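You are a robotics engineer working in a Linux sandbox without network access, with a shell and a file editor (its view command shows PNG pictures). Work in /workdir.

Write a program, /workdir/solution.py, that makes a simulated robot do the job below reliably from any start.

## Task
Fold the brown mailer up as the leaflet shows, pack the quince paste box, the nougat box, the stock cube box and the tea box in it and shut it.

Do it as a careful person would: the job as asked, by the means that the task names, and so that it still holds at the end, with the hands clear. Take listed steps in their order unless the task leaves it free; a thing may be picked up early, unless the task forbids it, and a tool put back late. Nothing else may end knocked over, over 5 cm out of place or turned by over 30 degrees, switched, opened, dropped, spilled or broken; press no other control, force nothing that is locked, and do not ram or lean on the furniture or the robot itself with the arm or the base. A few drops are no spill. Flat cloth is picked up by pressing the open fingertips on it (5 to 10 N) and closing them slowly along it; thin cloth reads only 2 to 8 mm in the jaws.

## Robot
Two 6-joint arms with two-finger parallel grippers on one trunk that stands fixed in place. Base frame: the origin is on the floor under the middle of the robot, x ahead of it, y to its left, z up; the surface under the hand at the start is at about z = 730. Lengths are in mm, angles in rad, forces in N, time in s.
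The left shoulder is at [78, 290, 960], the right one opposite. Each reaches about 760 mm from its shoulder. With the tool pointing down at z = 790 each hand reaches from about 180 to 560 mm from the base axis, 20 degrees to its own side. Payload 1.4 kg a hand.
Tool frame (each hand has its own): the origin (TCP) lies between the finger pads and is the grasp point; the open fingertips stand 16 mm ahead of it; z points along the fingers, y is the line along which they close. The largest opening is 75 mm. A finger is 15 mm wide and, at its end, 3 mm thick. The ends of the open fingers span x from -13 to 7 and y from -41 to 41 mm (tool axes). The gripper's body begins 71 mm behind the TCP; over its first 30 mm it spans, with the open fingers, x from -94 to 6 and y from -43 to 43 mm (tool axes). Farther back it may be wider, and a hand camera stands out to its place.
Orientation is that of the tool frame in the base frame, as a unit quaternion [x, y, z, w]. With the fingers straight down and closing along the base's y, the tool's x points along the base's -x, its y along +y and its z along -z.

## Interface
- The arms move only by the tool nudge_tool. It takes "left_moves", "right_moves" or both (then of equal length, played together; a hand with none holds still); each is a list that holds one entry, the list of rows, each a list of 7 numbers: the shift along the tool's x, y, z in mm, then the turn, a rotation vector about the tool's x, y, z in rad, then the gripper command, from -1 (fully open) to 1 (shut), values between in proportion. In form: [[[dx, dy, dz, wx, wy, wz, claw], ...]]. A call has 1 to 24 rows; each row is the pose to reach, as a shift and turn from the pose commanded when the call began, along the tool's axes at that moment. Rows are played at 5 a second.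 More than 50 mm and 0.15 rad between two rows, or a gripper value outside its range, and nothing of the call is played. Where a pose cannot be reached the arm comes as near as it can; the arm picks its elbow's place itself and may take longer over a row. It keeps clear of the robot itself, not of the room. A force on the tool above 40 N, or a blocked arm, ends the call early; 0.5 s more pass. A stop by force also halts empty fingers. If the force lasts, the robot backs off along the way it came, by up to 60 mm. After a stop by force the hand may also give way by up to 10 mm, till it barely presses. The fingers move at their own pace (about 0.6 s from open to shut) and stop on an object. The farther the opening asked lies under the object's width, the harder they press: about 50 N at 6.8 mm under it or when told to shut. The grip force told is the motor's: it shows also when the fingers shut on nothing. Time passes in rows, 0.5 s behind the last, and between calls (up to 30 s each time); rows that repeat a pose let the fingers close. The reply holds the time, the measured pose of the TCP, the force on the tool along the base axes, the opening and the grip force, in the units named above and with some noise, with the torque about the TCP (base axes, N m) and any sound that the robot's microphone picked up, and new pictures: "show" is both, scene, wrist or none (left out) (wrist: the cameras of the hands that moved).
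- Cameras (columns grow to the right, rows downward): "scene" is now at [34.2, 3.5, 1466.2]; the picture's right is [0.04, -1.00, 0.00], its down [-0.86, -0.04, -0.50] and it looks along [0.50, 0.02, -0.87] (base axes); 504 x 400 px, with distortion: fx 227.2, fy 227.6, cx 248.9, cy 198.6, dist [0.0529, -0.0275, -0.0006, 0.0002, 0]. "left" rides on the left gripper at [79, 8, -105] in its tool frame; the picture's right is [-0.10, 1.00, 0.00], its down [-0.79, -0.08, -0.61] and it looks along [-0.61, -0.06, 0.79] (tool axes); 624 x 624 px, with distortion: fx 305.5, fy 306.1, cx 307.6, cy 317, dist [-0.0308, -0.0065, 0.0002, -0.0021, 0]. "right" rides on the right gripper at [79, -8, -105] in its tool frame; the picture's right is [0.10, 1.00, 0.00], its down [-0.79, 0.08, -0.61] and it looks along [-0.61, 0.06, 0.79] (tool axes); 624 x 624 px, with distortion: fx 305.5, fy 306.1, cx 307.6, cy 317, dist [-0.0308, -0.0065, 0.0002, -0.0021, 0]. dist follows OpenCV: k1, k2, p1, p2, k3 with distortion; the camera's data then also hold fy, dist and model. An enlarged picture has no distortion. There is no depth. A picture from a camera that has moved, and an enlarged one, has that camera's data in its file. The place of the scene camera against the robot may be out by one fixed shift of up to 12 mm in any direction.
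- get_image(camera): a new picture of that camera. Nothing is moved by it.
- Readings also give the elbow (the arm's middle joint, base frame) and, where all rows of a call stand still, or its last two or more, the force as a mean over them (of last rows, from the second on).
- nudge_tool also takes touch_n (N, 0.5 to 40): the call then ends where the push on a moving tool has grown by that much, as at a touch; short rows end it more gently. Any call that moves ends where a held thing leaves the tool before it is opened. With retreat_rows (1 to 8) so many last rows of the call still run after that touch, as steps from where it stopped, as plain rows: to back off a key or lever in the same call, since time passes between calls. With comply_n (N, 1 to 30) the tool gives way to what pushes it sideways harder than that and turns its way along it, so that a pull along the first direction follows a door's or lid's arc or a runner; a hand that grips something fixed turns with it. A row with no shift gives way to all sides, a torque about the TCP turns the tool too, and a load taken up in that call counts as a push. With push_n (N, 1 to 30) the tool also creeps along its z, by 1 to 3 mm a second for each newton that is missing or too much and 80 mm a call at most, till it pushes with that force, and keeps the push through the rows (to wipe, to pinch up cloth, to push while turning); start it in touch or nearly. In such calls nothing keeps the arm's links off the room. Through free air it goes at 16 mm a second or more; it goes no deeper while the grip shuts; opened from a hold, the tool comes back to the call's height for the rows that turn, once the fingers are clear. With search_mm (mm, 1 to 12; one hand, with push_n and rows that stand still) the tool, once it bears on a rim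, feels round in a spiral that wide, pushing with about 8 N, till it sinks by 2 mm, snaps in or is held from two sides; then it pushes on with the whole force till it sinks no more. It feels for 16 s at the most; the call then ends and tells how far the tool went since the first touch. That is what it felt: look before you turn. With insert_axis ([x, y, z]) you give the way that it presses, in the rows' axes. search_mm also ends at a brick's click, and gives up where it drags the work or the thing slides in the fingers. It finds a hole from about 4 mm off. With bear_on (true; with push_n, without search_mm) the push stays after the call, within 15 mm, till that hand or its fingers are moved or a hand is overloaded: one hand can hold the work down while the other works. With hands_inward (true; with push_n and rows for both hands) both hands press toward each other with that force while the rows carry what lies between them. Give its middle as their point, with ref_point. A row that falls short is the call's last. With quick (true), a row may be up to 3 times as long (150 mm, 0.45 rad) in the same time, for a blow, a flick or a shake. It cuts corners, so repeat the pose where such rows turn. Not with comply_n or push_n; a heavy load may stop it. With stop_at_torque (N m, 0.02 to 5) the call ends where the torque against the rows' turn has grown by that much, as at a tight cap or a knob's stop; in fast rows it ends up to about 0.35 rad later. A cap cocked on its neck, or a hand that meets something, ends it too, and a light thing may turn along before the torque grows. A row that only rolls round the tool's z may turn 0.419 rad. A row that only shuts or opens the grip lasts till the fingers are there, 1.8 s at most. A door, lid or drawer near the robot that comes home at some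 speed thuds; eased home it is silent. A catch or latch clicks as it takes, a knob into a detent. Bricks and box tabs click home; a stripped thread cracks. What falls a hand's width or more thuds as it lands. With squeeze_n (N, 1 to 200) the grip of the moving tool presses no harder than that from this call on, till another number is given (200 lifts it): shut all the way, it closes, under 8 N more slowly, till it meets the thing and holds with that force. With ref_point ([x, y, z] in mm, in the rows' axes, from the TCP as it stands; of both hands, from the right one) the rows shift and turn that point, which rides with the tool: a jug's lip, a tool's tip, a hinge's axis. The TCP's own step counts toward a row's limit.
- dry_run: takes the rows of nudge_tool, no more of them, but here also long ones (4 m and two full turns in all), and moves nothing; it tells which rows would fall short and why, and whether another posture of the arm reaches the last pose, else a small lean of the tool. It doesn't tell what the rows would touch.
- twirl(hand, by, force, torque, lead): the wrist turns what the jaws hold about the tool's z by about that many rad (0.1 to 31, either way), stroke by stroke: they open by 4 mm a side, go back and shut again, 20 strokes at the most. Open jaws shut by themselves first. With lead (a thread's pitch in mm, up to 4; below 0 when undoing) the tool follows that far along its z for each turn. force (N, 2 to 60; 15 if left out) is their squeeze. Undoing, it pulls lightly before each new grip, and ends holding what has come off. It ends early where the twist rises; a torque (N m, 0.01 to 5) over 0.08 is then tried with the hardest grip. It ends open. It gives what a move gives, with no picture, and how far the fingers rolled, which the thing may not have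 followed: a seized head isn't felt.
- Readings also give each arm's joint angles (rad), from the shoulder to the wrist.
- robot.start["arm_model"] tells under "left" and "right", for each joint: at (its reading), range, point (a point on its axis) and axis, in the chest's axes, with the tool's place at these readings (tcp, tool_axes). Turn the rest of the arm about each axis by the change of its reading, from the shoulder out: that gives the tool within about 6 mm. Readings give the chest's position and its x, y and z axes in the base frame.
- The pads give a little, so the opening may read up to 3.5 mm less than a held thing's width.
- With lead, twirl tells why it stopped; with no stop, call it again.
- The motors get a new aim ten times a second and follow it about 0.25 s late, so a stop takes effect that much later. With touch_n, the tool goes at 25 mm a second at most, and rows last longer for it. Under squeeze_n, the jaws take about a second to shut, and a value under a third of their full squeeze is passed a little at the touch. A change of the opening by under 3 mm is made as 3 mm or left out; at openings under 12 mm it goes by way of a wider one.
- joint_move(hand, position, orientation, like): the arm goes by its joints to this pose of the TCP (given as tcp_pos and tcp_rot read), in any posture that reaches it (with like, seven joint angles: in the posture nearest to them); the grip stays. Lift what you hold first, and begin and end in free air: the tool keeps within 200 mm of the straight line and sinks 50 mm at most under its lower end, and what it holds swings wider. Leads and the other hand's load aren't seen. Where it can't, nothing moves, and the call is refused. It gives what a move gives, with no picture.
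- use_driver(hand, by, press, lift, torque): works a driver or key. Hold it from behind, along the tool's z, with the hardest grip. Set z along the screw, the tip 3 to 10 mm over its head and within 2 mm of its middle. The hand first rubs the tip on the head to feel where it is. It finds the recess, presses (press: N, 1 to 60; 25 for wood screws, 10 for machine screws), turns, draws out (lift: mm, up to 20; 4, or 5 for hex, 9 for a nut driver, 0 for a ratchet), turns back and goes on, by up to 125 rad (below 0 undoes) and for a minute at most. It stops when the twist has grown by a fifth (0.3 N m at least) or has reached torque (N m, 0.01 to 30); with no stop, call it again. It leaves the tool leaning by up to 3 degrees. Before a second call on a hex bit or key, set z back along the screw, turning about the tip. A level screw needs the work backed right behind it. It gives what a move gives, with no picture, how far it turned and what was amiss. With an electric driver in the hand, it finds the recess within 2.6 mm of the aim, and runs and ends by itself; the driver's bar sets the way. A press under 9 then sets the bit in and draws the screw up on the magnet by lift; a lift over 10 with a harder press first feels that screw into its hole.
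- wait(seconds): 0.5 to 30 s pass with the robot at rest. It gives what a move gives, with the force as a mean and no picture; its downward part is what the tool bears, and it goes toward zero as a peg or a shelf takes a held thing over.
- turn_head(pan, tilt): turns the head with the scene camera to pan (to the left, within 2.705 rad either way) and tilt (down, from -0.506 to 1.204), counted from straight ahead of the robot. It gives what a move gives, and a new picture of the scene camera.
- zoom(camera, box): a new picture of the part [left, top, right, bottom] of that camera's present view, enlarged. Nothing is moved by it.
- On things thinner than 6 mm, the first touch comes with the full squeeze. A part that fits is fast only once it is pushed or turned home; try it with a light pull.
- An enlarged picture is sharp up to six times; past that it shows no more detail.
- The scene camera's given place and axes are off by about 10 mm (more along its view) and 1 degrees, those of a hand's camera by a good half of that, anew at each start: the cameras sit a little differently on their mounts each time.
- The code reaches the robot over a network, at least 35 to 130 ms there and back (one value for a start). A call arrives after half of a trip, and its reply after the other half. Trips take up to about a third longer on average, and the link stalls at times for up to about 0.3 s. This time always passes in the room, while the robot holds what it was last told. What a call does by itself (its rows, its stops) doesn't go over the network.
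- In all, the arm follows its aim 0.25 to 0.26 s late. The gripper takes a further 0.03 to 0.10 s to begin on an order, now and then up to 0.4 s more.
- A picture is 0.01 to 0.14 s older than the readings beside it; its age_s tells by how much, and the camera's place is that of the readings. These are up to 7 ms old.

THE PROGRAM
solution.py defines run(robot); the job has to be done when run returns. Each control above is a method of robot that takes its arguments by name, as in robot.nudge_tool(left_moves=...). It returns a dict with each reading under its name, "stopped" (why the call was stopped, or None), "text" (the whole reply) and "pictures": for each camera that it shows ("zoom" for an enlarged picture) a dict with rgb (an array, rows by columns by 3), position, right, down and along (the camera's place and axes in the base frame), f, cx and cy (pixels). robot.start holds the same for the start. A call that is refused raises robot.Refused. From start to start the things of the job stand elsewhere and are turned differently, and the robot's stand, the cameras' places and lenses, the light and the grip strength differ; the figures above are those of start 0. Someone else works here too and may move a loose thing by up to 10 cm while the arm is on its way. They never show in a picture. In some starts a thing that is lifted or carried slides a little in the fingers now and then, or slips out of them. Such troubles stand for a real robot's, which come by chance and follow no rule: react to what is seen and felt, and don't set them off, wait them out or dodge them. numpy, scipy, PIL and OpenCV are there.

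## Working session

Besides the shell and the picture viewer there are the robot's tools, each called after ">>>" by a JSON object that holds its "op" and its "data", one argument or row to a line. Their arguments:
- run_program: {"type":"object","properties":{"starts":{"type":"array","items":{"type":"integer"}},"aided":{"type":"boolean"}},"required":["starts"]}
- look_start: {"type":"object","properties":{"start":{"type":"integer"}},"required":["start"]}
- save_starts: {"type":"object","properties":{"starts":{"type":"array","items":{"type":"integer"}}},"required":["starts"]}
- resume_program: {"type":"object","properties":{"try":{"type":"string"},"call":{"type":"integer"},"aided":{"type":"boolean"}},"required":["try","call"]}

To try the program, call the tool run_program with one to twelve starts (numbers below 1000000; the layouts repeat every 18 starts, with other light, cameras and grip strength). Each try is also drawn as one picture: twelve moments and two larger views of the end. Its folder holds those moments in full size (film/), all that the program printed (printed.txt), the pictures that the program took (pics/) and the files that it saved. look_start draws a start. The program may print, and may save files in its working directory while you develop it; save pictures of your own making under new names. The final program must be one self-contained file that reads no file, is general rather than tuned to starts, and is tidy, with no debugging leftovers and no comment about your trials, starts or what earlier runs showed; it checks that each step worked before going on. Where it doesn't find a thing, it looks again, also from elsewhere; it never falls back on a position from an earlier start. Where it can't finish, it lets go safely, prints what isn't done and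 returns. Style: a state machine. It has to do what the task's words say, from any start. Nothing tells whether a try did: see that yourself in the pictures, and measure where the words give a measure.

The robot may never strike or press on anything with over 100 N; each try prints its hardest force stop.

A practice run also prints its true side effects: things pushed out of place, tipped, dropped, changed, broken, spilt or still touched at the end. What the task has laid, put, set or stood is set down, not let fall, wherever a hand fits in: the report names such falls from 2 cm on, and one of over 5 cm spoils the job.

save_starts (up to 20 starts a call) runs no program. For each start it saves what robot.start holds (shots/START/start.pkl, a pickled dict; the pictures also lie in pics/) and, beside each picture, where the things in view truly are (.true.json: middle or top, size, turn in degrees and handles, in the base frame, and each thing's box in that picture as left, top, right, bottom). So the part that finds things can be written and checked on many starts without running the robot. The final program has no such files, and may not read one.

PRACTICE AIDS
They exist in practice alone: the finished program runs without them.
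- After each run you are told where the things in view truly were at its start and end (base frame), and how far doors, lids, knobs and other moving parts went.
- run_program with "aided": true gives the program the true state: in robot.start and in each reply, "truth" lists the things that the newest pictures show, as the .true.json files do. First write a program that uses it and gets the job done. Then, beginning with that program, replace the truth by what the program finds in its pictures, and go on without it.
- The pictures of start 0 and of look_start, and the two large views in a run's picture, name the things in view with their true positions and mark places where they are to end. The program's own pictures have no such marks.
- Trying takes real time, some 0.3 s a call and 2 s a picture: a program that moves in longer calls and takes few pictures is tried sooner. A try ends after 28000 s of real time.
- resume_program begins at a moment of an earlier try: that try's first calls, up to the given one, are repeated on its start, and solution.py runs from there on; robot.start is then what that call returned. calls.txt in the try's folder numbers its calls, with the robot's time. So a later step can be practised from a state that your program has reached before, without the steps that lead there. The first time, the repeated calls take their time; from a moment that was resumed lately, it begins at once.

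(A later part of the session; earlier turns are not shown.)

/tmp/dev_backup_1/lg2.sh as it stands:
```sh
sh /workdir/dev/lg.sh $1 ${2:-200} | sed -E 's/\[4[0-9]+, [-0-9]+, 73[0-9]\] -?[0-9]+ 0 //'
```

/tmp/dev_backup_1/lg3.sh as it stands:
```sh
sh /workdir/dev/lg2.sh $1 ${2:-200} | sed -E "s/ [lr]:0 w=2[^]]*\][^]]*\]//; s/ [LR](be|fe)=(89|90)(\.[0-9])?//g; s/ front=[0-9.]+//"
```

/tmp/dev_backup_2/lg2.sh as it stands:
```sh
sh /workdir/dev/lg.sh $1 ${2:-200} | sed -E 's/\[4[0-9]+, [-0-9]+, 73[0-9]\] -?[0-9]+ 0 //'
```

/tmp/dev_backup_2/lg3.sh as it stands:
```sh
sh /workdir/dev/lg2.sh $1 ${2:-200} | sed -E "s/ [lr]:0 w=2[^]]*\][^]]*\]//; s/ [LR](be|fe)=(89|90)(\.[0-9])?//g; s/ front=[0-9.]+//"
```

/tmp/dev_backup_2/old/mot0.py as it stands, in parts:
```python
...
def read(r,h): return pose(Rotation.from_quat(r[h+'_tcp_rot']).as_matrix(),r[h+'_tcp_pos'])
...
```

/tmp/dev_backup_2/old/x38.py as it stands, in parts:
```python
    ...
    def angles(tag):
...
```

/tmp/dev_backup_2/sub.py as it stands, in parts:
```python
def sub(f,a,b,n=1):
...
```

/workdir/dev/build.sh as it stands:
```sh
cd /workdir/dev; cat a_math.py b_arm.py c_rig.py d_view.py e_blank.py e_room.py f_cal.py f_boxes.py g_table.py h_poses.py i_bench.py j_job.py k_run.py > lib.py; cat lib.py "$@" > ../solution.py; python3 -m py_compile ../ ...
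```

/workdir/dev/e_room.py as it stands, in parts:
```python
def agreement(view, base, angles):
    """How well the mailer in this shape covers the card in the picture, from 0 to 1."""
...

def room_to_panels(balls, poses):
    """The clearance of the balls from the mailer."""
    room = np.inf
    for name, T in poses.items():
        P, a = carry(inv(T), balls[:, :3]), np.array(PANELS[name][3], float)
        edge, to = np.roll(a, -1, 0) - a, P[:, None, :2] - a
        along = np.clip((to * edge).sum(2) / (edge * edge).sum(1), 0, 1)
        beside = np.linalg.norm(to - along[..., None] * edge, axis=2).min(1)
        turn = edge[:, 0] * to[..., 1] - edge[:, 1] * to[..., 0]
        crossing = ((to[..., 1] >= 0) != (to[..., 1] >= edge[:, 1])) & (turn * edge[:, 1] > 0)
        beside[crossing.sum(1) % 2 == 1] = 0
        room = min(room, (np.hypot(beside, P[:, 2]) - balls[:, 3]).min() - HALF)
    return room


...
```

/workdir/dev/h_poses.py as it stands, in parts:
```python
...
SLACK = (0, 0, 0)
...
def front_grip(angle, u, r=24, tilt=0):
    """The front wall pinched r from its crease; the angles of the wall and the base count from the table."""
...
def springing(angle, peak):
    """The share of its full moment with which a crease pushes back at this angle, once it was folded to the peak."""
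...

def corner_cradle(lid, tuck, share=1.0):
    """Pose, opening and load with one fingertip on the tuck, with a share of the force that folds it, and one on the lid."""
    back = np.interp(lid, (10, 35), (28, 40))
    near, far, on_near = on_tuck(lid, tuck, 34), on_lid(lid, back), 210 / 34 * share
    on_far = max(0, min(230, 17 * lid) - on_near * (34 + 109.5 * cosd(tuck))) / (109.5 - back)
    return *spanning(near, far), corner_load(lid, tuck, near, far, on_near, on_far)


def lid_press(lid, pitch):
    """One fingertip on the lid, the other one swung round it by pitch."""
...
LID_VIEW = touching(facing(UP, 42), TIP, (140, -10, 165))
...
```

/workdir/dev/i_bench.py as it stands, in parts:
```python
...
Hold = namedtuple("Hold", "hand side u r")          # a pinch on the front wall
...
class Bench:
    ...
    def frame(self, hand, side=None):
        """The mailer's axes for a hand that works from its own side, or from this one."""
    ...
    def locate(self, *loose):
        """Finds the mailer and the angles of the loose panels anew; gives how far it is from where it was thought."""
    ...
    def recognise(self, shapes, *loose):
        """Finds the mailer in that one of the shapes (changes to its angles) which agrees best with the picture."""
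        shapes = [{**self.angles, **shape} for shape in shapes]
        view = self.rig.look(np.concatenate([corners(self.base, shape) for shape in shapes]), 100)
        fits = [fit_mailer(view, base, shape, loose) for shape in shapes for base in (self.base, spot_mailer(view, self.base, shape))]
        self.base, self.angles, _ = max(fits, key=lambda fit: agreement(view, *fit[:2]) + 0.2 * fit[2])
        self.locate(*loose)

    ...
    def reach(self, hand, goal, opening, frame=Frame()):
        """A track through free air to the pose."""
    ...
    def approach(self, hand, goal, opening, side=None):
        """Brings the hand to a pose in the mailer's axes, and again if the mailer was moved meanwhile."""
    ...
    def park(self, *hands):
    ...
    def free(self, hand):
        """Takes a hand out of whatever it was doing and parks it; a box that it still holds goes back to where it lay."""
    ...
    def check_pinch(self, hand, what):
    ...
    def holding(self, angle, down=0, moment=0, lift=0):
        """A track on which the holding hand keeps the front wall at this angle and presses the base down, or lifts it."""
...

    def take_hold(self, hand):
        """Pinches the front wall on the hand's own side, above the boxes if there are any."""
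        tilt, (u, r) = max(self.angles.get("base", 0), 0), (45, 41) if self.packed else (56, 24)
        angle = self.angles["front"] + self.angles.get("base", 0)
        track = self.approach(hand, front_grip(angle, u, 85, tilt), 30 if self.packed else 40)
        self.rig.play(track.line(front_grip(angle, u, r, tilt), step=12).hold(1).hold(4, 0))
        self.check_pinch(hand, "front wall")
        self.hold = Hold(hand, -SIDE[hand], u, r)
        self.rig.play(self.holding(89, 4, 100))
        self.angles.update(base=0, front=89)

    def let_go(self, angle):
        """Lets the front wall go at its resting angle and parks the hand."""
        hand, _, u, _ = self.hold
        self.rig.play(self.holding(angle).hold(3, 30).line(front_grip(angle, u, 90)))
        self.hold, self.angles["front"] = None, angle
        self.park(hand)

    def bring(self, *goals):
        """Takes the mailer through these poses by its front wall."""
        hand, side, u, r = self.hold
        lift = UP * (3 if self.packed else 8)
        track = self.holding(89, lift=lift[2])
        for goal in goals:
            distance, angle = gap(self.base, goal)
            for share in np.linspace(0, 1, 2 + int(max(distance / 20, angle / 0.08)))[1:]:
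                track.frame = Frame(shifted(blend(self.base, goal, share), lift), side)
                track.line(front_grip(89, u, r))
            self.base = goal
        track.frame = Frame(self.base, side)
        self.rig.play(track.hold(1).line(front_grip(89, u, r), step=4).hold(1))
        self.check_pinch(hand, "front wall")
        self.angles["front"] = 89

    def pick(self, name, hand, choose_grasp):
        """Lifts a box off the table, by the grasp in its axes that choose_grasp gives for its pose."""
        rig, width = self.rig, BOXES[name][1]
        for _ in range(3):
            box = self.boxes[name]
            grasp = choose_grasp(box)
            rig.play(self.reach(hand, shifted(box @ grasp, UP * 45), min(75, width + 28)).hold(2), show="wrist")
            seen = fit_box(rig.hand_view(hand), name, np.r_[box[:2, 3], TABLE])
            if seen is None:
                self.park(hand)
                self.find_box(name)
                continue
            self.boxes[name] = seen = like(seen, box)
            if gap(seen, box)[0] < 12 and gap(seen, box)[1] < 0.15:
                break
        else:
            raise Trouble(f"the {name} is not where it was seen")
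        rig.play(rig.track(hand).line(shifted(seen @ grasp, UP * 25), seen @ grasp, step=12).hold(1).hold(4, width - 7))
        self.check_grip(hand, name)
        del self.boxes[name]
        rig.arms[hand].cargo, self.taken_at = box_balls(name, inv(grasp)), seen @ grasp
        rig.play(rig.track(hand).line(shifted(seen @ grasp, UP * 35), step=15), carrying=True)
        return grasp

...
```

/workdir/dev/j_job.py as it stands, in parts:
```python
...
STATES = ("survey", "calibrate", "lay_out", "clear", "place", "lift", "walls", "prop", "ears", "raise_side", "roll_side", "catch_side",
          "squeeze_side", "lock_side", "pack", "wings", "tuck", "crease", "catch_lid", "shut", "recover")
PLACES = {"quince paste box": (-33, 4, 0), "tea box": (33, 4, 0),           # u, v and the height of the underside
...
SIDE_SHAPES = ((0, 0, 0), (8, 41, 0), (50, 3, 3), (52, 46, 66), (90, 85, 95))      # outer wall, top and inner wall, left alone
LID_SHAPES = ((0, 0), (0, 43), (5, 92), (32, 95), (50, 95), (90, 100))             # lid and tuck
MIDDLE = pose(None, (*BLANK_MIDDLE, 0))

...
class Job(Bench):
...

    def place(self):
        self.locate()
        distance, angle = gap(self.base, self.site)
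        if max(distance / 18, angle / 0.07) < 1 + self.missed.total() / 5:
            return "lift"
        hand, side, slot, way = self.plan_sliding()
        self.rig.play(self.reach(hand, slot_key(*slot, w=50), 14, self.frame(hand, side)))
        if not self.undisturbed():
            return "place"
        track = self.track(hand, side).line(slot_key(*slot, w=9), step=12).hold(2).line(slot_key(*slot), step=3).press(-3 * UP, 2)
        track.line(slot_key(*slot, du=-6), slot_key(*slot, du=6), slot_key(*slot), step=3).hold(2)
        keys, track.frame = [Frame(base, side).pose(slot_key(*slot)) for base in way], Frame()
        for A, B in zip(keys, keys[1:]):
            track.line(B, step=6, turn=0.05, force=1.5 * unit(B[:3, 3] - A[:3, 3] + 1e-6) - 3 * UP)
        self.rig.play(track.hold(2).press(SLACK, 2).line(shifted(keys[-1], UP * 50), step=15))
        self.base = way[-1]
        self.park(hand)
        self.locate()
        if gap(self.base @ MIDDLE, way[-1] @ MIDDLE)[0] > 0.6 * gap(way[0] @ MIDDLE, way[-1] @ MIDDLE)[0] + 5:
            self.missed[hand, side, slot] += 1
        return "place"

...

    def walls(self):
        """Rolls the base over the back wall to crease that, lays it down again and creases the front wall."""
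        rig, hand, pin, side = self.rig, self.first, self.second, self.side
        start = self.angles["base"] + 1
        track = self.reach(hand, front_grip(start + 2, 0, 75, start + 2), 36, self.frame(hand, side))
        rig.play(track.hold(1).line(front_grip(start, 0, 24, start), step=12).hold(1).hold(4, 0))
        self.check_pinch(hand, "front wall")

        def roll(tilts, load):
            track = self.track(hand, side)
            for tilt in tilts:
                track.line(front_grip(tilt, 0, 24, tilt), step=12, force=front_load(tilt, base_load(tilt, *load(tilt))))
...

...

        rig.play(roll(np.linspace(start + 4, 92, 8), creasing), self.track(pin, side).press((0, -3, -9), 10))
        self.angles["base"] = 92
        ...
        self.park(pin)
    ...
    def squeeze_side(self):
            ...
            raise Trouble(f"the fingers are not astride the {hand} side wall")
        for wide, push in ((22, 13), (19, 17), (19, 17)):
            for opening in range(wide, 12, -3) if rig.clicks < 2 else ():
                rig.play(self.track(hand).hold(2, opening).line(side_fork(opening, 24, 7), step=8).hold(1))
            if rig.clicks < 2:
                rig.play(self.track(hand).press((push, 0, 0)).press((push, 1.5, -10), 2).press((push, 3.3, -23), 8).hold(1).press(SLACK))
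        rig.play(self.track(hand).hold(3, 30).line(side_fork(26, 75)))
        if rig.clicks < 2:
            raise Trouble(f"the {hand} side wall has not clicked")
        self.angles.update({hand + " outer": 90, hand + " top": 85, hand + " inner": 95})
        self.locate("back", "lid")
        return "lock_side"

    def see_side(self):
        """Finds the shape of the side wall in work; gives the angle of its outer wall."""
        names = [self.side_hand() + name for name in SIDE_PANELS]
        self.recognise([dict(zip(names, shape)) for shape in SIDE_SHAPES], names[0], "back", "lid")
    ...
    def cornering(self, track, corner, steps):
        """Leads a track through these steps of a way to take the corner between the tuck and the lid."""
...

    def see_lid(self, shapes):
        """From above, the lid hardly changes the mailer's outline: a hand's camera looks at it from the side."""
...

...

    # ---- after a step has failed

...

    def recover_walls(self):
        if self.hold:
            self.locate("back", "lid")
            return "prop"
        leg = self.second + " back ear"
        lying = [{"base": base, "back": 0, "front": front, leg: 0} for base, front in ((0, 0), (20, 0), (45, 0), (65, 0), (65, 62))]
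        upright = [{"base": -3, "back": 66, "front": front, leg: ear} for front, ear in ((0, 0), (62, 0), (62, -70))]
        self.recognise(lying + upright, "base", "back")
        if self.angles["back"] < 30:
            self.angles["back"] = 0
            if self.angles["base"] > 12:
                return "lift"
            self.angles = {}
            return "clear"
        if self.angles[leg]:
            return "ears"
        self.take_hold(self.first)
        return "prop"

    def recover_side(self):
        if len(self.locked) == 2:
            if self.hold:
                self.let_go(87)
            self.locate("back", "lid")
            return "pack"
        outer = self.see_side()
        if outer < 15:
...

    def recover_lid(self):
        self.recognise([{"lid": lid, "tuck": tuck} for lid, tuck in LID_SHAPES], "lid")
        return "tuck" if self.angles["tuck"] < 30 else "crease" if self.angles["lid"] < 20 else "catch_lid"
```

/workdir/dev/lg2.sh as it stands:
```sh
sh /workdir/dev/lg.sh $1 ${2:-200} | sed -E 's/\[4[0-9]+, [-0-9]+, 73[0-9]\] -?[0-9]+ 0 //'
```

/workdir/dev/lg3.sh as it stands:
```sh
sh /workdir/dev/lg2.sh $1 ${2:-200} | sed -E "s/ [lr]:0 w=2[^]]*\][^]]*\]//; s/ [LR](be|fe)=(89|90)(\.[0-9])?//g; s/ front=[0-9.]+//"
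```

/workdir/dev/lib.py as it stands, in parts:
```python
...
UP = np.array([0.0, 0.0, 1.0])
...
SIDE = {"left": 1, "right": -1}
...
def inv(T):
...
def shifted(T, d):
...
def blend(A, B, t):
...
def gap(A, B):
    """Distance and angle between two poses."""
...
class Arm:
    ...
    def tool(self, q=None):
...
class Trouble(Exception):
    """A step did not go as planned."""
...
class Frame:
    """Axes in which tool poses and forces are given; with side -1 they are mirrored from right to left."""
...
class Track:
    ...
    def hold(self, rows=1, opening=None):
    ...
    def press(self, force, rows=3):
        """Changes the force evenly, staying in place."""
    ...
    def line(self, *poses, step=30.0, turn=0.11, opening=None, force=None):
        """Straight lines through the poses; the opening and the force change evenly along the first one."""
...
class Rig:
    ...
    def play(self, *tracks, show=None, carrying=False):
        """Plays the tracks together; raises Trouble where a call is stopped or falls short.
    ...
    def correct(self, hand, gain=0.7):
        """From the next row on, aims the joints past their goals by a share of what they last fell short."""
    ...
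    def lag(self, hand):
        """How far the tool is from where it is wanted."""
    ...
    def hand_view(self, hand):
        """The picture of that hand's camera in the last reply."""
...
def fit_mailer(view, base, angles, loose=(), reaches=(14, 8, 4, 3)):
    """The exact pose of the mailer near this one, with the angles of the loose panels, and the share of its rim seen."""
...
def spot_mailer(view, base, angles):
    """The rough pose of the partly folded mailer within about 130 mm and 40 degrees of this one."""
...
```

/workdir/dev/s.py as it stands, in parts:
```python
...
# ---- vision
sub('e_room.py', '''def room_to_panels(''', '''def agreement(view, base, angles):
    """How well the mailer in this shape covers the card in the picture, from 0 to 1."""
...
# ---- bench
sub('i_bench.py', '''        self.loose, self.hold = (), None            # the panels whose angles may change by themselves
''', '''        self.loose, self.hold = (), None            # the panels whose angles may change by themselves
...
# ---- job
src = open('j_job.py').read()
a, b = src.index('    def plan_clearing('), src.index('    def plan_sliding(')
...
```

```bash
cd /workdir/dev; sh lg3.sh 119_start40 200 | grep -v "agree" | cut -c1-170
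```

```text
== catch_side call 215 t=0 cpu=1
[216]   approach l:6 w=37.8/0 lag=[0 0 0] F=[1 0 1]
[217]   watch back=82 Lfe=85 Linner=65 Rbe=-57
[218]   approach l:6 w=37.8/0 lag=[ 1 -1  0] F=[-1  0  1]
[219]   watch back=82 Lbe=87 Lfe=85 Linner=65 Louter=51 Ltop=47
[220]   approach l:2 w=37.8/0 lag=[ 1 -2 -1] F=[ 0 -1  2]
[221]   watch back=82 Lbe=87 Lfe=85 Linner=65 Louter=51 Ltop=47
[222]   straddle_side l:6 w=37.8/0 lag=[-1 -2 -2] F=[ 1  2 -3]
[223]   watch back=82 Lbe=87 Lfe=85 Linner=65 Louter=51 Ltop=47
[224]   straddle_side l:6 w=37.9/1 lag=[ 8 -1  3] F=[-2 -1 -2]
[225]   watch back=82 Linner=65 Louter=87 Ltop=47
[226]   straddle_side l:6 w=38.2/2 lag=[ 2 -2  2] F=[-7 -4  1]
[227]   watch back=82 Linner=65 Louter=90 Ltop=47
[228]   straddle_side l:6 w=33.4/0 lag=[-12 -13 -19] F=[0 2 2]
[229]   watch back=82 Linner=92 Louter=88 Ltop=66
[230]   straddle_side l:6 w=30.4/0 lag=[ -5 -15 -16] F=[1 0 0]
[231]   watch back=82 Linner=93 Louter=88 Ltop=67
[232]   straddle_side l:1 w=30.4/0 lag=[ -5 -15 -16] F=[2 0 0]
[233]   watch back=82 Linner=93 Louter=88 Ltop=67
== squeeze_side call 233 t=424 cpu=1
[234]   squeeze_side l:4 w=24.6/1 lag=[-1 -7 -3] F=[-2 -2  1]
[235]   squeeze_side l:4 w=21.8/1 lag=[ 0 -5 -1] F=[-1 -3  0]
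[236]   squeeze_side l:4 w=18.2/3 lag=[ 0 -4 -1] F=[1 0 1]
[240]   squeeze_side l:4 w=15.8/3 lag=[ 0 -3 -1] F=[2 1 2]
[244]   squeeze_side l:4 w=12.4/2 lag=[ 0 -3 -1] F=[2 1 0]
[245]   squeeze_side l:17 w=13.2/2 lag=[-2 -2  0] F=[-2 -1  0]
[246]   squeeze_side l:4 w=19.0/1 lag=[-1 -1  2] F=[ 0  1 -1]
[247]   squeeze_side l:4 w=15.6/3 lag=[-2 -1  2] F=[0 1 0]
[248]   squeeze_side l:4 w=13.3/3 lag=[-2 -1  2] F=[1 0 1]
[252]   squeeze_side l:17 w=13.6/6 lag=[-11  -4 -14] F=[-3  0 -3]
[253]   squeeze_side l:4 w=18.7/1 lag=[-11  -5  -6] F=[-3 -1 -1]
[254]   squeeze_side l:4 w=15.8/0 lag=[-10  -5  -6] F=[-1  2 -3]
[255]   squeeze_side l:4 w=13.7/5 lag=[-9 -4 -6] F=[-1  2  1]
[256]   squeeze_side l:17 w=13.4/6 lag=[-11  -5 -12] F=[-4 -1 -2]
[257]   squeeze_side l:5 w=30.4/0 lag=[-2  0 -2] F=[2 3 0]
!! squeeze_side Trouble('the left side wall has not clicked') squeeze_side:1815
[258] FAIL Linner=104 Louter=90 Ltop=75
== recover call 258 t=470 cpu=1
[262]   free l:10 w=46.4/0 lag=[ 0  0 -1] F=[ 0  0 -1]
[263]   park l:13 w=75.0/0 lag=[1 0 0] F=[ 2 -2 -2]
[265]   locate [431.6   5. ] turn 0.1 d=0.1 share=0.96 left outer=90 back=83 lid=1 | true back=83 Linner=104 Rbe=-61
[266]   recover_side r:2 w=2.2/53 lag=[ 1 -3 -3] F=[ 0  3 14]
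[267]   locate [431.4   5.1] turn 0.2 d=0.3 share=0.97 left outer=90 back=82 lid=1 | true back=83 Linner=104 Rbe=-61
== lock_side call 267 t=481 cpu=3
[268]   approach l:13 w=0.0/38 lag=[-1 -1  0] F=[-2 -3  1]
[269]   lock_side l:4 w=0.0/39 lag=[ 0 -1  1] F=[0 0 1]
   <270> heard: click, click
[270]   lock_side l:8 w=0.0/39 lag=[ 1 -2  2] F=[-2 -4 10]
[271]   lock_side l:12 w=0.0/39 lag=[-1 -1 -3] F=[ 0  0 -2]
[272]   lock_side l:4 w=0.0/39 lag=[0 3 3] F=[0 0 1]
[273]   lock_side l:8 w=0.0/38 lag=[-1 -3  2] F=[-1 -1 11]
[274]   lock_side l:12 w=0.0/38 lag=[-3 -3 -7] F=[-1  0 -2]
[275]   lock_side l:4 w=0.0/39 lag=[-1  0 -1] F=[-1 -1  1]
[276]   lock_side l:8 w=0.0/39 lag=[  2  -7 -13] F=[0 1 1]
[277]   lock_side l:4 w=0.0/38 lag=[ 1 -2 -4] F=[-1  1 -2]
[278]   park l:13 w=75.0/0 lag=[ 1  0 -1] F=[ 2 -3 -2]
[279]   let_go r:7 w=30.2/0 lag=[-1 -2  0] F=[ 0  1 -1]
[280]   park r:19 w=74.4/0 lag=[ 0 -1 -1] F=[-3 -3 -2]
[281]   locate [431.4   5.5] turn 0.1 d=0.4 share=0.86 back=87 lid=1 | true Linner=88 Louter=90 Ltop=92
== ears call 281 t=512 cpu=4
[282] END Linner=88 Louter=90 Ltop=92
time 512.2
```

```bash
cd /workdir/dev; cat > /tmp/e.py <<'EOF'
from sub import sub
sub('j_job.py', '''        for wide, push in ((22, 13), (19, 17), (19, 17)):''', '''        for wide, push in ((22, 13), (19, 16)):''')
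sub('j_job.py', '''        if rig.clicks < 2:
            raise Trouble(f"the {hand} side wall has not clicked")
        self.angles.update({hand + " outer": 90, hand + " top": 85, hand + " inner": 95})
        self.locate("back", "lid")
''', '''        self.angles.update({hand + " outer": 90, hand + " top": 85, hand + " inner": 95})
        if rig.clicks < 2:
            self.park(hand)
            if self.see_side() < 80:
                raise Trouble(f"the {hand} side wall has sprung back")
        self.locate("back", "lid")
''')
sub('h_poses.py', '''def corner_cradle(lid, tuck, share=1.0):
    """Pose, opening and load with one fingertip on the tuck, with a share of the force that folds it, and one on the lid."""''',
'''def corner_cradle(lid, tuck, share=1.0, moment=230):
    """Pose, opening and load with a fingertip on the tuck, with a share of the force that folds it, and one that bends the lid."""''')
sub('h_poses.py', "min(230, 17 * lid) - on_near * (34", "min(moment, 17 * lid) - on_near * (34")
s = open('j_job.py').read()
a, b = s.index('    def see_lid(self'), s.index('    # ---- after a step has failed')
s = s[:a] + '''    def see_lid(self):
        """From above, the lid hardly changes the mailer's outline: a hand's camera looks at it from the side."""
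        self.rig.play(self.reach("right", LID_VIEW, 75, self.frame("right")).hold(2), show="wrist")
        view = self.rig.hand_view("right")
        self.park("right")
        base, self.angles, _ = best_fit(view, [(self.base, {**self.angles, **shape}) for shape in LID_SHAPES], ("lid", "tuck"))
        self.angles["lid"] = min(self.angles["lid"], 90)
        return self.angles["lid"], self.angles["tuck"]

    def catch_lid(self):
        """Takes the corner of a lid that stands half open between the fingertips again."""
        lid, tuck = self.angles["lid"] - 4, np.clip(self.angles["tuck"], 45, 95) - 15
        start, opening, _ = corner_cradle(lid, tuck)
        track = self.approach("right", shifted(start, UP * 35), opening).line(start, step=8)
        steps = [(lid, angle, springing(angle, 132), 0) for angle in np.linspace(tuck, 132, 12)]
        self.rig.play(self.cornering(track, corner_cradle, steps + [(angle, 132) for angle in np.linspace(lid, 55, 6)]).hold(1))
        return "shut"

    def shut(self):
        """Brings the tuck's end in behind the front wall, lets it spring against that and swings the finger away from it."""
        rig, hand = self.rig, "right"
        self.angles.update(lid=55, tuck=85)
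        if rig.lag(hand)[2] < -10:
            raise Trouble("the lid has slipped from the fingers")
        for steps in (((58, 132), (61, 132)), ((64, 132), (67, 132)), ((69, 127, 0.8), (70, 122, 0.6)), ((70, 116, 0.5), (70, 110, 0.4))):
            rig.correct(hand)
            rig.play(self.cornering(self.track(hand), corner_cradle, steps).hold(1))
        rig.correct(hand)
        track = self.cornering(self.track(hand), corner_cradle, ((70, 104, 0.3), (70, 98, 0)))
        for lid, pitch in ((72, 68), (75, 82), (79, 95)):
            track.line(lid_press(lid, pitch), opening=55, step=4, force=-4 * UP).hold(2)
        return self.press_down(track)

    def press_lid(self):
        """Comes down on a lid that is nearly shut."""
        start = lid_press(self.angles["lid"], 100)
        return self.press_down(self.approach("right", shifted(start, UP * 35), 55).line(start, step=6))

    def press_down(self, track):
        rig, shut = self.rig, lid_press(90, 100)
        rig.play(track.line(lid_press(84, 100), step=4, force=-6 * UP).hold(2).line(shut, step=4, force=-8 * UP).hold(5))
        rig.play(self.track("right").press(SLACK).line(shifted(shut, UP * 15), step=4).line(shifted(shut, UP * 110)))
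        self.angles.update(lid=60, tuck=90)
        if self.see_lid()[0] < 84:
            raise Trouble("the lid does not stay shut")
        return "done"

''' + s[b:]
a = s.index('    def recover_lid')
s = s[:a] + '''    def recover_lid(self):
        self.recognise(LID_SHAPES, "lid")
        lid, tuck = self.see_lid()
        if lid < 25:
            return "tuck" if tuck < 28 else "crease"
        return "catch_lid" if lid < 67 else "press_lid"
'''
a, b = s.index('    def recover_walls'), s.index('    def recover_side')
s = s[:a] + '''    def recover_walls(self):
        if self.hold:
            self.locate("back", "lid")
            return "prop"
        leg = self.second + " back ear"
        lying = [{"base": base, "back": 0, "front": front, leg: 0} for base, front in ((0, 0), (20, 0), (45, 0), (65, 0), (65, 62))]
        self.recognise(lying + [{"base": -3, "back": 66, "front": 62, leg: ear} for ear in (0, -70)], "base", "back")
        if self.angles[leg]:
            return "ears"
        if self.angles["front"]:
            self.take_hold(self.first, (self.side, 0))
            self.angles["back"] = 65
            self.locate("back", "lid")
            return "prop"
        if self.angles["base"] < 12:
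            self.angles = {}
            return "clear"
        self.angles["back"] = 0
        if not self.at_site():
            self.pinch_base()
            self.slide(self.first, [self.site], 0)
            self.free(self.first)
            self.locate("base")
        return "lift"

''' + s[b:]
s = s.replace('''LID_SHAPES = ((0, 0), (0, 43), (5, 92), (32, 95), (50, 95), (90, 100))             # lid and tuck
''', '''LID_SHAPES = [{"lid": lid, "tuck": tuck} for lid, tuck in ((0, 0), (0, 43), (10, 75), (35, 80), (57, 80), (57, 45), (75, 95), (90, 90))]
''')
s = s.replace('"catch_lid", "shut", "recover")', '"catch_lid", "shut", "press_lid", "recover")')
open('j_job.py', 'w').write(s)
sub('j_job.py', '''    def place(self):
        self.locate()
        distance, angle = gap(self.base, self.site)
        if max(distance / 18, angle / 0.07) < 1 + self.missed.total() / 5:
            return "lift"
''', '''    def at_site(self):
        distance, angle = gap(self.base, self.site)
        return max(distance / 18, angle / 0.07) < 1 + self.missed.total() / 5

    def place(self):
        self.locate()
        if self.at_site():
            return "lift"
''')
sub('j_job.py', '''    def walls(self):
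        """Rolls the base over the back wall to crease that, lays it down again and creases the front wall."""
        rig, hand, pin, side = self.rig, self.first, self.second, self.side
        start = self.angles["base"] + 1
        track = self.reach(hand, front_grip(start + 2, 0, 75, start + 2), 36, self.frame(hand, side))
        rig.play(track.hold(1).line(front_grip(start, 0, 24, start), step=12).hold(1).hold(4, 0))
        self.check_pinch(hand, "front wall")
''', '''    def pinch_base(self):
        """Pinches the front wall while it is still in line with the risen base."""
        tilt = self.angles["base"] + 1
        track = self.reach(self.first, front_grip(tilt + 2, 0, 75, tilt + 2), 36, self.frame(self.first, self.side))
        self.rig.play(track.hold(1).line(front_grip(tilt, 0, 24, tilt), step=12).hold(1).hold(4, 0))
        self.check_pinch(self.first, "front wall")

    def walls(self):
        """Rolls the base over the back wall to crease that, lays it down again and creases the front wall."""
        rig, hand, pin, side = self.rig, self.first, self.second, self.side
        self.pinch_base()
''')
sub('j_job.py', "np.linspace(start + 4, 92, 8)", 'np.linspace(self.angles["base"] + 5, 92, 8)')
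sub('e_room.py', 'def room_to_panels', '''def best_fit(view, starts, loose):
    """Of the fits from these poses and shapes of the mailer, the one that agrees best with the picture."""
    fits = [fit_mailer(view, base, angles, loose) for base, angles in starts]
    return max(fits, key=lambda fit: agreement(view, *fit[:2]) + 0.2 * fit[2])


def room_to_panels''')
sub('i_bench.py', '''        fits = [fit_mailer(view, base, shape, loose) for shape in shapes for base in (self.base, spot_mailer(view, self.base, shape))]
        self.base, self.angles, _ = max(fits, key=lambda fit: agreement(view, *fit[:2]) + 0.2 * fit[2])
''', '''        starts = [(base, shape) for shape in shapes for base in (self.base, spot_mailer(view, self.base, shape))]
        self.base, self.angles, _ = best_fit(view, starts, loose)
''')
s = open('i_bench.py').read()
a, b = s.index('    def take_hold'), s.index('    def let_go')
s = s[:a] + '''    def take_hold(self, hand, place=None):
        """Pinches the front wall, above the boxes if there are any: on the hand's own side, or from a side at a given u."""
        tilt, r = max(self.angles.get("base", 0), 0), 41 if self.packed else 24
        side, u = place or (-SIDE[hand], 45 if self.packed else 56)
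        angle = self.angles["front"] + self.angles.get("base", 0)
        track = self.approach(hand, front_grip(angle, u, 85, tilt), 30 if self.packed else 40, side)
        self.rig.play(track.line(front_grip(angle, u, r, tilt), step=12).hold(1).hold(4, 0))
        self.check_pinch(hand, "front wall")
        self.hold = Hold(hand, side, u, r)
        self.rig.play(self.holding(89, 4, 100))
        self.angles.update(base=0, front=89)

''' + s[b:]
s = s.replace("hand, _, u, _ = self.hold\n", "hand, _, u, _ = self.hold\n")
a, b = s.index('    def bring'), s.index('    def pick')
s = s[:a] + '''    def slide(self, hand, goals, lift, track=None):
        """Takes the mailer by the pinched front wall through these poses; the track has it lifted by so much already."""
        track = track or self.rig.track(hand)
        grip, track.frame = inv(shifted(self.base, UP * lift)) @ track.arm.tool(track.q), Frame()
        for goal in goals:
            distance, angle = gap(self.base, goal)
            for share in np.linspace(0, 1, 2 + int(max(distance / 20, angle / 0.08)))[1:]:
                track.line(shifted(blend(self.base, goal, share), UP * lift) @ grip)
            self.base = goal
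        self.rig.play(track.hold(1).line(self.base @ grip, step=4).hold(1))
        self.check_pinch(hand, "front wall")

    def bring(self, *goals):
        """Takes the mailer through these poses with the holding hand."""
        lift = 3 if self.packed else 8
        self.angles["front"] = 89
        self.slide(self.hold.hand, goals, lift, self.holding(89, lift=lift))

''' + s[b:]
open('i_bench.py', 'w').write(s)
EOF
PYTHONPATH=. python3 /tmp/e.py; python3 sm.py 108_start39 108_start44| grep -v "^    " | cut -c1-700;  sh res.sh 108_start50 121 "STOP='ears'"
```

```text
108_start39 calibrate:6,18 clear:30,45,60 place:68,76 lift:77 walls:86 prop:97 ears:107,157 raise_side:123,171 roll_side:130,180 squeeze_side:131,181 lock_side:141,194 pack:208,223,238,253,277 wings:277,293,315,330 recover:309,347,360,369,379,389,397 tuck:330,356 crease:335 shut:340 catch_lid:368,378,388,396,404
108_start44 calibrate:6,17 clear:29,44,59,74,90 place:98,109,119,129,137 lift:138 walls:147 prop:156 ears:166,225 raise_side:180,239 roll_side:187,246 squeeze_side:188,247 lock_side:209,260 pack:277,292,307,322,346 wings:346,362,384,401 recover:378,424,432,442,452,462 tuck:401 crease:406 shut:417 catch_lid:431,441,451,461,469
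/workdir/runs/108_start50/ck0121_recover.pkl
```

```bash
cd /workdir/dev; wc -l *.py; cat build.sh; cat res.sh; cat ex.sh; cat z_dev.py
```

```text
   105 a_math.py
   151 b_arm.py
   226 c_rig.py
    15 clicks.py
    79 d_view.py
    20 dv.py
   193 e_blank.py
    38 e_room.py
    61 f_boxes.py
    54 f_cal.py
    65 fake.py
    46 g_table.py
   216 h_poses.py
   268 i_bench.py
   703 j_job.py
    32 k_run.py
  2172 lib.py
   330 s.py
    21 s2.py
    14 s3.py
     8 sheet.py
    11 sm.py
     2 sub.py
    16 t.py
    13 v1.py
   125 z_dev.py
  4984 total
cd /workdir/dev; cat a_math.py b_arm.py c_rig.py d_view.py e_blank.py e_room.py f_cal.py f_boxes.py g_table.py h_poses.py i_bench.py j_job.py k_run.py > lib.py; cat lib.py "$@" > ../solution.py; python3 -m py_compile ../solution.py
# res.sh RUN CALL 'python settings'
f=$(ls /workdir/runs/$1*/ck$(printf %04d $2)_*.pkl | tail -1)
echo "RESUME='$f'; $3" > /tmp/set.py; sh /workdir/dev/build.sh z_dev.py /tmp/set.py; echo $f
# ex.sh RUN CALL 'python settings' : resume with /tmp/x.py
f=$(ls /workdir/runs/$1/ck$(printf %04d $2)_*.pkl | tail -1)
echo "RESUME='$f'; $3" > /tmp/set.py; sh /workdir/dev/build.sh z_dev.py /tmp/set.py /tmp/x.py; echo $f


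# ================================================================ development harness
import pickle, time, os, traceback
from PIL import Image
np.set_printoptions(precision=1, suppress=True, linewidth=190)
SHORT = {'front wall':'front','back wall':'back','lid':'lid','tuck flap':'tuck'}
for _h in SIDE:
    SHORT.update({_h+' outer wall':_h+' outer',_h+' wall top':_h+' top',_h+' inner wall':_h+' inner',_h+' lid wing':_h+' wing',_h+' front ear':_h+' front ear',_h+' back ear':_h+' back ear'})
def abbr(n): return n.replace('left ','L').replace('right ','R').replace('front ear','fe').replace('back ear','be')
LOG = open('log.txt', 'w')
def note(*a): print(*a, file=LOG, flush=True)
class Counted:
    def __init__(s, robot, n=0):
        s.r = robot; s.n = n; s.start = robot.start; s.Refused = robot.Refused; s.last = robot.start; s.time = 0; s.pics = []
    def __getattr__(s, name):
        f = getattr(s.r, name)
        def g(**k):
            s.n += 1
            r = f(**k); s.time = r.get('time', s.time)
            if r.get('truth') and r.get('pictures'): s.last = r
            ex = [l for l in r['text'].split('\n') if not l.startswith(('left_','right_','time','chest','head','left joints','right joints','stops so far')) and l.strip() and name!='dry_run']
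            if ex and name not in ('zoom','get_image'): note('   <%d>'%s.n, ' | '.join(ex)[:300])
            return r
        return g
def truth(reply):
    th = {t['name']: t for t in reply.get('truth', [])}
    return th, {SHORT[n[13:]]: t['now'] for n, t in th.items() if 'now' in t and n[13:] in SHORT}
def say(rig, tag=''):
    th, ang = truth(rig.robot.last); m = th.get('brown mailer', {})
    note(f'[{rig.robot.n}] {tag}', m.get('centre'), m.get('yaw'), m.get('tilt'), ' '.join(f'{abbr(n)}={a:.{DIG[0]}f}' for n, a in sorted(ang.items()) if abs(a) > 1.2))
def sketch(view, im, base=None, ang={}, col=(0,255,255)):
    for n, T in panel_poses(base, ang).items():
        P = np.array(PANELS[n][3], float); P = np.c_[P, np.zeros(len(P))]
        cv2.polylines(im, [np.round(view.project(carry(T, P)) * 8).astype('i4')], True, col, 1, cv2.LINE_AA, 3)
def keep(rig, im, tag):
    im = (255 * (im / 255.) ** .75).astype('u1'); im = cv2.resize(im, (int(400*im.shape[1]/im.shape[0]),400), interpolation=cv2.INTER_AREA)
    cv2.putText(im, f'{rig.robot.n} {tag}', (4, 16), 0, .55, (255, 255, 0), 2); Image.fromarray(im).save(f'k{rig.robot.n:04d}_{tag.split()[0]}.jpg', quality=90)
def checkpoint(job, state):
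    r = job.rig.robot; job.rig.robot = None; rep = job.rig.reply
    job.rig.reply = {k: v for k, v in rep.items() if k != 'pictures'}
    st = dict(job=dict(job.__dict__, rig=None, table=job.table and job.table.__dict__, hold=job.hold and tuple(job.hold)), rig=dict(job.rig.__dict__, arms=None), arms={h: dict(a.__dict__) for h, a in job.rig.arms.items()}, n=r.n, state=state)
    pickle.dump(st, open(f'ck{r.n:04d}_{state}.pkl', 'wb')); job.rig.robot = r; job.rig.reply = rep
def restore(robot, path):
    st = pickle.load(open(path, 'rb'))
    def mk(c, d): o = c.__new__(c); o.__dict__.update(d); return o
    job = Job.__new__(Job); job.rig = mk(Rig, st['rig']); job.rig.arms = {h: mk(Arm, d) for h, d in st['arms'].items()}
    rig = job.rig; job.__dict__.update(st['job']); job.rig = rig
    job.table = job.table and mk(Table, job.table); job.hold = job.hold and Hold(*job.hold)
    for k, v in dict(failures=Counter(), missed=Counter(), failed=None, taken_at=None).items(): job.__dict__.setdefault(k, v)
    job.rig.robot = Counted(robot, st['n']); return job, st['state']
STATE = ['']; DIG = [0]
def wrap_method(cls, name, after):
    f = getattr(cls, name)
    def g(self, *a, **k):
        r = f(self, *a, **k); after(self, r, *a, **k); return r
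    setattr(cls, name, g)
def after_look(rig, v, *a):
    rig.robot.view = v; pickle.dump(dict(lens=v.lens, png=cv2.imencode('.png', v.rgb)[1], camera=v.camera, balls=v.balls), open(f'v{rig.robot.n:04d}.pkl', 'wb'))
wrap_method(Rig, 'hand_view', after_look)
wrap_method(Rig, 'look', after_look)
def after_locate(job, d, *loose):
    v = job.rig.robot.view; im = v.rgb.copy(); sketch(v, im, job.base, job.angles); keep(job.rig, im, STATE[0] + ' locate')
    say(job.rig, f'  locate {job.base[:2, 3]} turn {turn_of(job.base):.1f} d={d:.1f} share={SHARE[0]:.2f} ' + ' '.join(f'{k}={job.angles[k]:.0f}' for k in loose) + ' | true')
wrap_method(Bench, 'locate', after_locate)
_agreement = agreement
def agreement(view, base, angles):
    r = _agreement(view, base, angles); note(f'      agree {r:.3f}', base[:2, 3], ' '.join(f'{abbr(n)}={a:.0f}' for n, a in angles.items() if 'ear' not in n and 'wing' not in n)); return r
SHARE = [0]; _fit_mailer = fit_mailer
def fit_mailer(*a, **k):
    r = _fit_mailer(*a, **k); SHARE[0] = r[2]; return r
_fit_box = fit_box
def fit_box(view, name, near):
    r = _fit_box(view, name, near); t = truth(RIG[0].robot.last)[0].get(name, {})
    note(f'[{RIG[0].robot.n}]   fit_box', name, None if r is None else (r[:3, 3], round(math.degrees(yaw_of(r)), 1)), '| true', t.get('centre'), t.get('yaw'), t.get('tilt'))
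    if 'dist' in view.lens or r is None:
        im = view.rgb.copy()
        if r is not None:
            L, W, H = BOXES[name]; cv2.polylines(im, [view.project(carry(r, [(a*L/2, b*W/2, H/2) for a, b in ((1,1),(1,-1),(-1,-1),(-1,1))])).round().astype('i4')], True, (0,255,255), 1)
        keep(RIG[0], im, STATE[0] + ' box')
    return r
_calibrate = calibrate
def calibrate(arm, views):
    r = _calibrate(arm, views); note('   calibrate', arm.hand, len(views), r); return r
def after_play(rig, reply, *tracks, **k):
    moving = {t.arm.hand: len(t.rows) for t in tracks if t.rows}
    B = JOB[0].base[:3, :3] if JOB[0].base is not None else np.eye(3)
    note(f'[{rig.robot.n}]  ', [f for f in traceback.extract_stack() if f.name not in ('g', 'after_play', 'fine')][-1].name, ' '.join(f"{h[0]}:{moving.get(h, 0)} w={rig.width(h):.1f}/{reply[h + '_finger_force']:.0f} lag={(rig.lag(h) @ B).round().astype(int)} F={(np.array(reply[h + '_contact_force']) @ B).round().astype(int)}" for h in SIDE if h in moving or rig.arms[h].force.any()))
    if STATE[0] in WATCH:
        job = JOB[0]; v = rig.look(corners(job.base, job.angles), 40); keep(rig, v.rgb, STATE[0] + ' watch'); say(rig, '  watch')
wrap_method(Rig, 'play', after_play)
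_play = Rig.play
def fine(rig, *tracks, **k):
    n = FINE.get(STATE[0]); tracks = [t for t in tracks if t.rows]
    if not n: return _play(rig, *tracks, **k)
    for i in range(0, max(len(t.rows) for t in tracks), n):
        parts = [Track(t.arm) for t in tracks]
        for p, t in zip(parts, tracks): p.rows = t.rows[i:i + n] or t.rows[-1:]
        r = _play(rig, *parts, **k)
    return r
Rig.play = fine; FINE = {}
RIG = [None]; JOB = [None]; RESUME = None; STOP = None; WATCH = ()
def enter(job, state):
    STATE[0] = state; checkpoint(job, state); note(f'== {state} call {job.rig.robot.n} t={job.rig.robot.time:.0f} cpu={time.process_time():.0f}')
    if state == STOP: raise KeyboardInterrupt
for _s in STATES:
    def _mk(_s=_s, f=getattr(Job, _s)):
        def g(self):
            enter(self, _s)
            try: return f(self)
            except Exception as e:
                where = ','.join(f'{fr.name}:{fr.lineno}' for fr in traceback.extract_tb(e.__traceback__)[1:] if fr.name != 'g')
                note('!!', _s, repr(e), where); print('!!', self.rig.robot.n, _s, str(e)[:110], where[-60:])
                if self.base is not None:
                    v = self.rig.look(corners(self.base, self.angles), 80); keep(self.rig, v.rgb, _s + ' FAIL'); say(self.rig, 'FAIL')
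                raise
        return g
    setattr(Job, _s, _mk())
def run(robot):
    if RESUME: job, state = restore(robot, RESUME)
    else: job, state = Job(Counted(robot)), 'survey'
    RIG[0], JOB[0] = job.rig, job
    try: work(job, state)
    except KeyboardInterrupt: pass
    v = job.rig.look(corners(job.base, job.angles), 60); keep(job.rig, v.rgb, 'end'); say(job.rig, 'END'); note('time', job.rig.robot.time)
```

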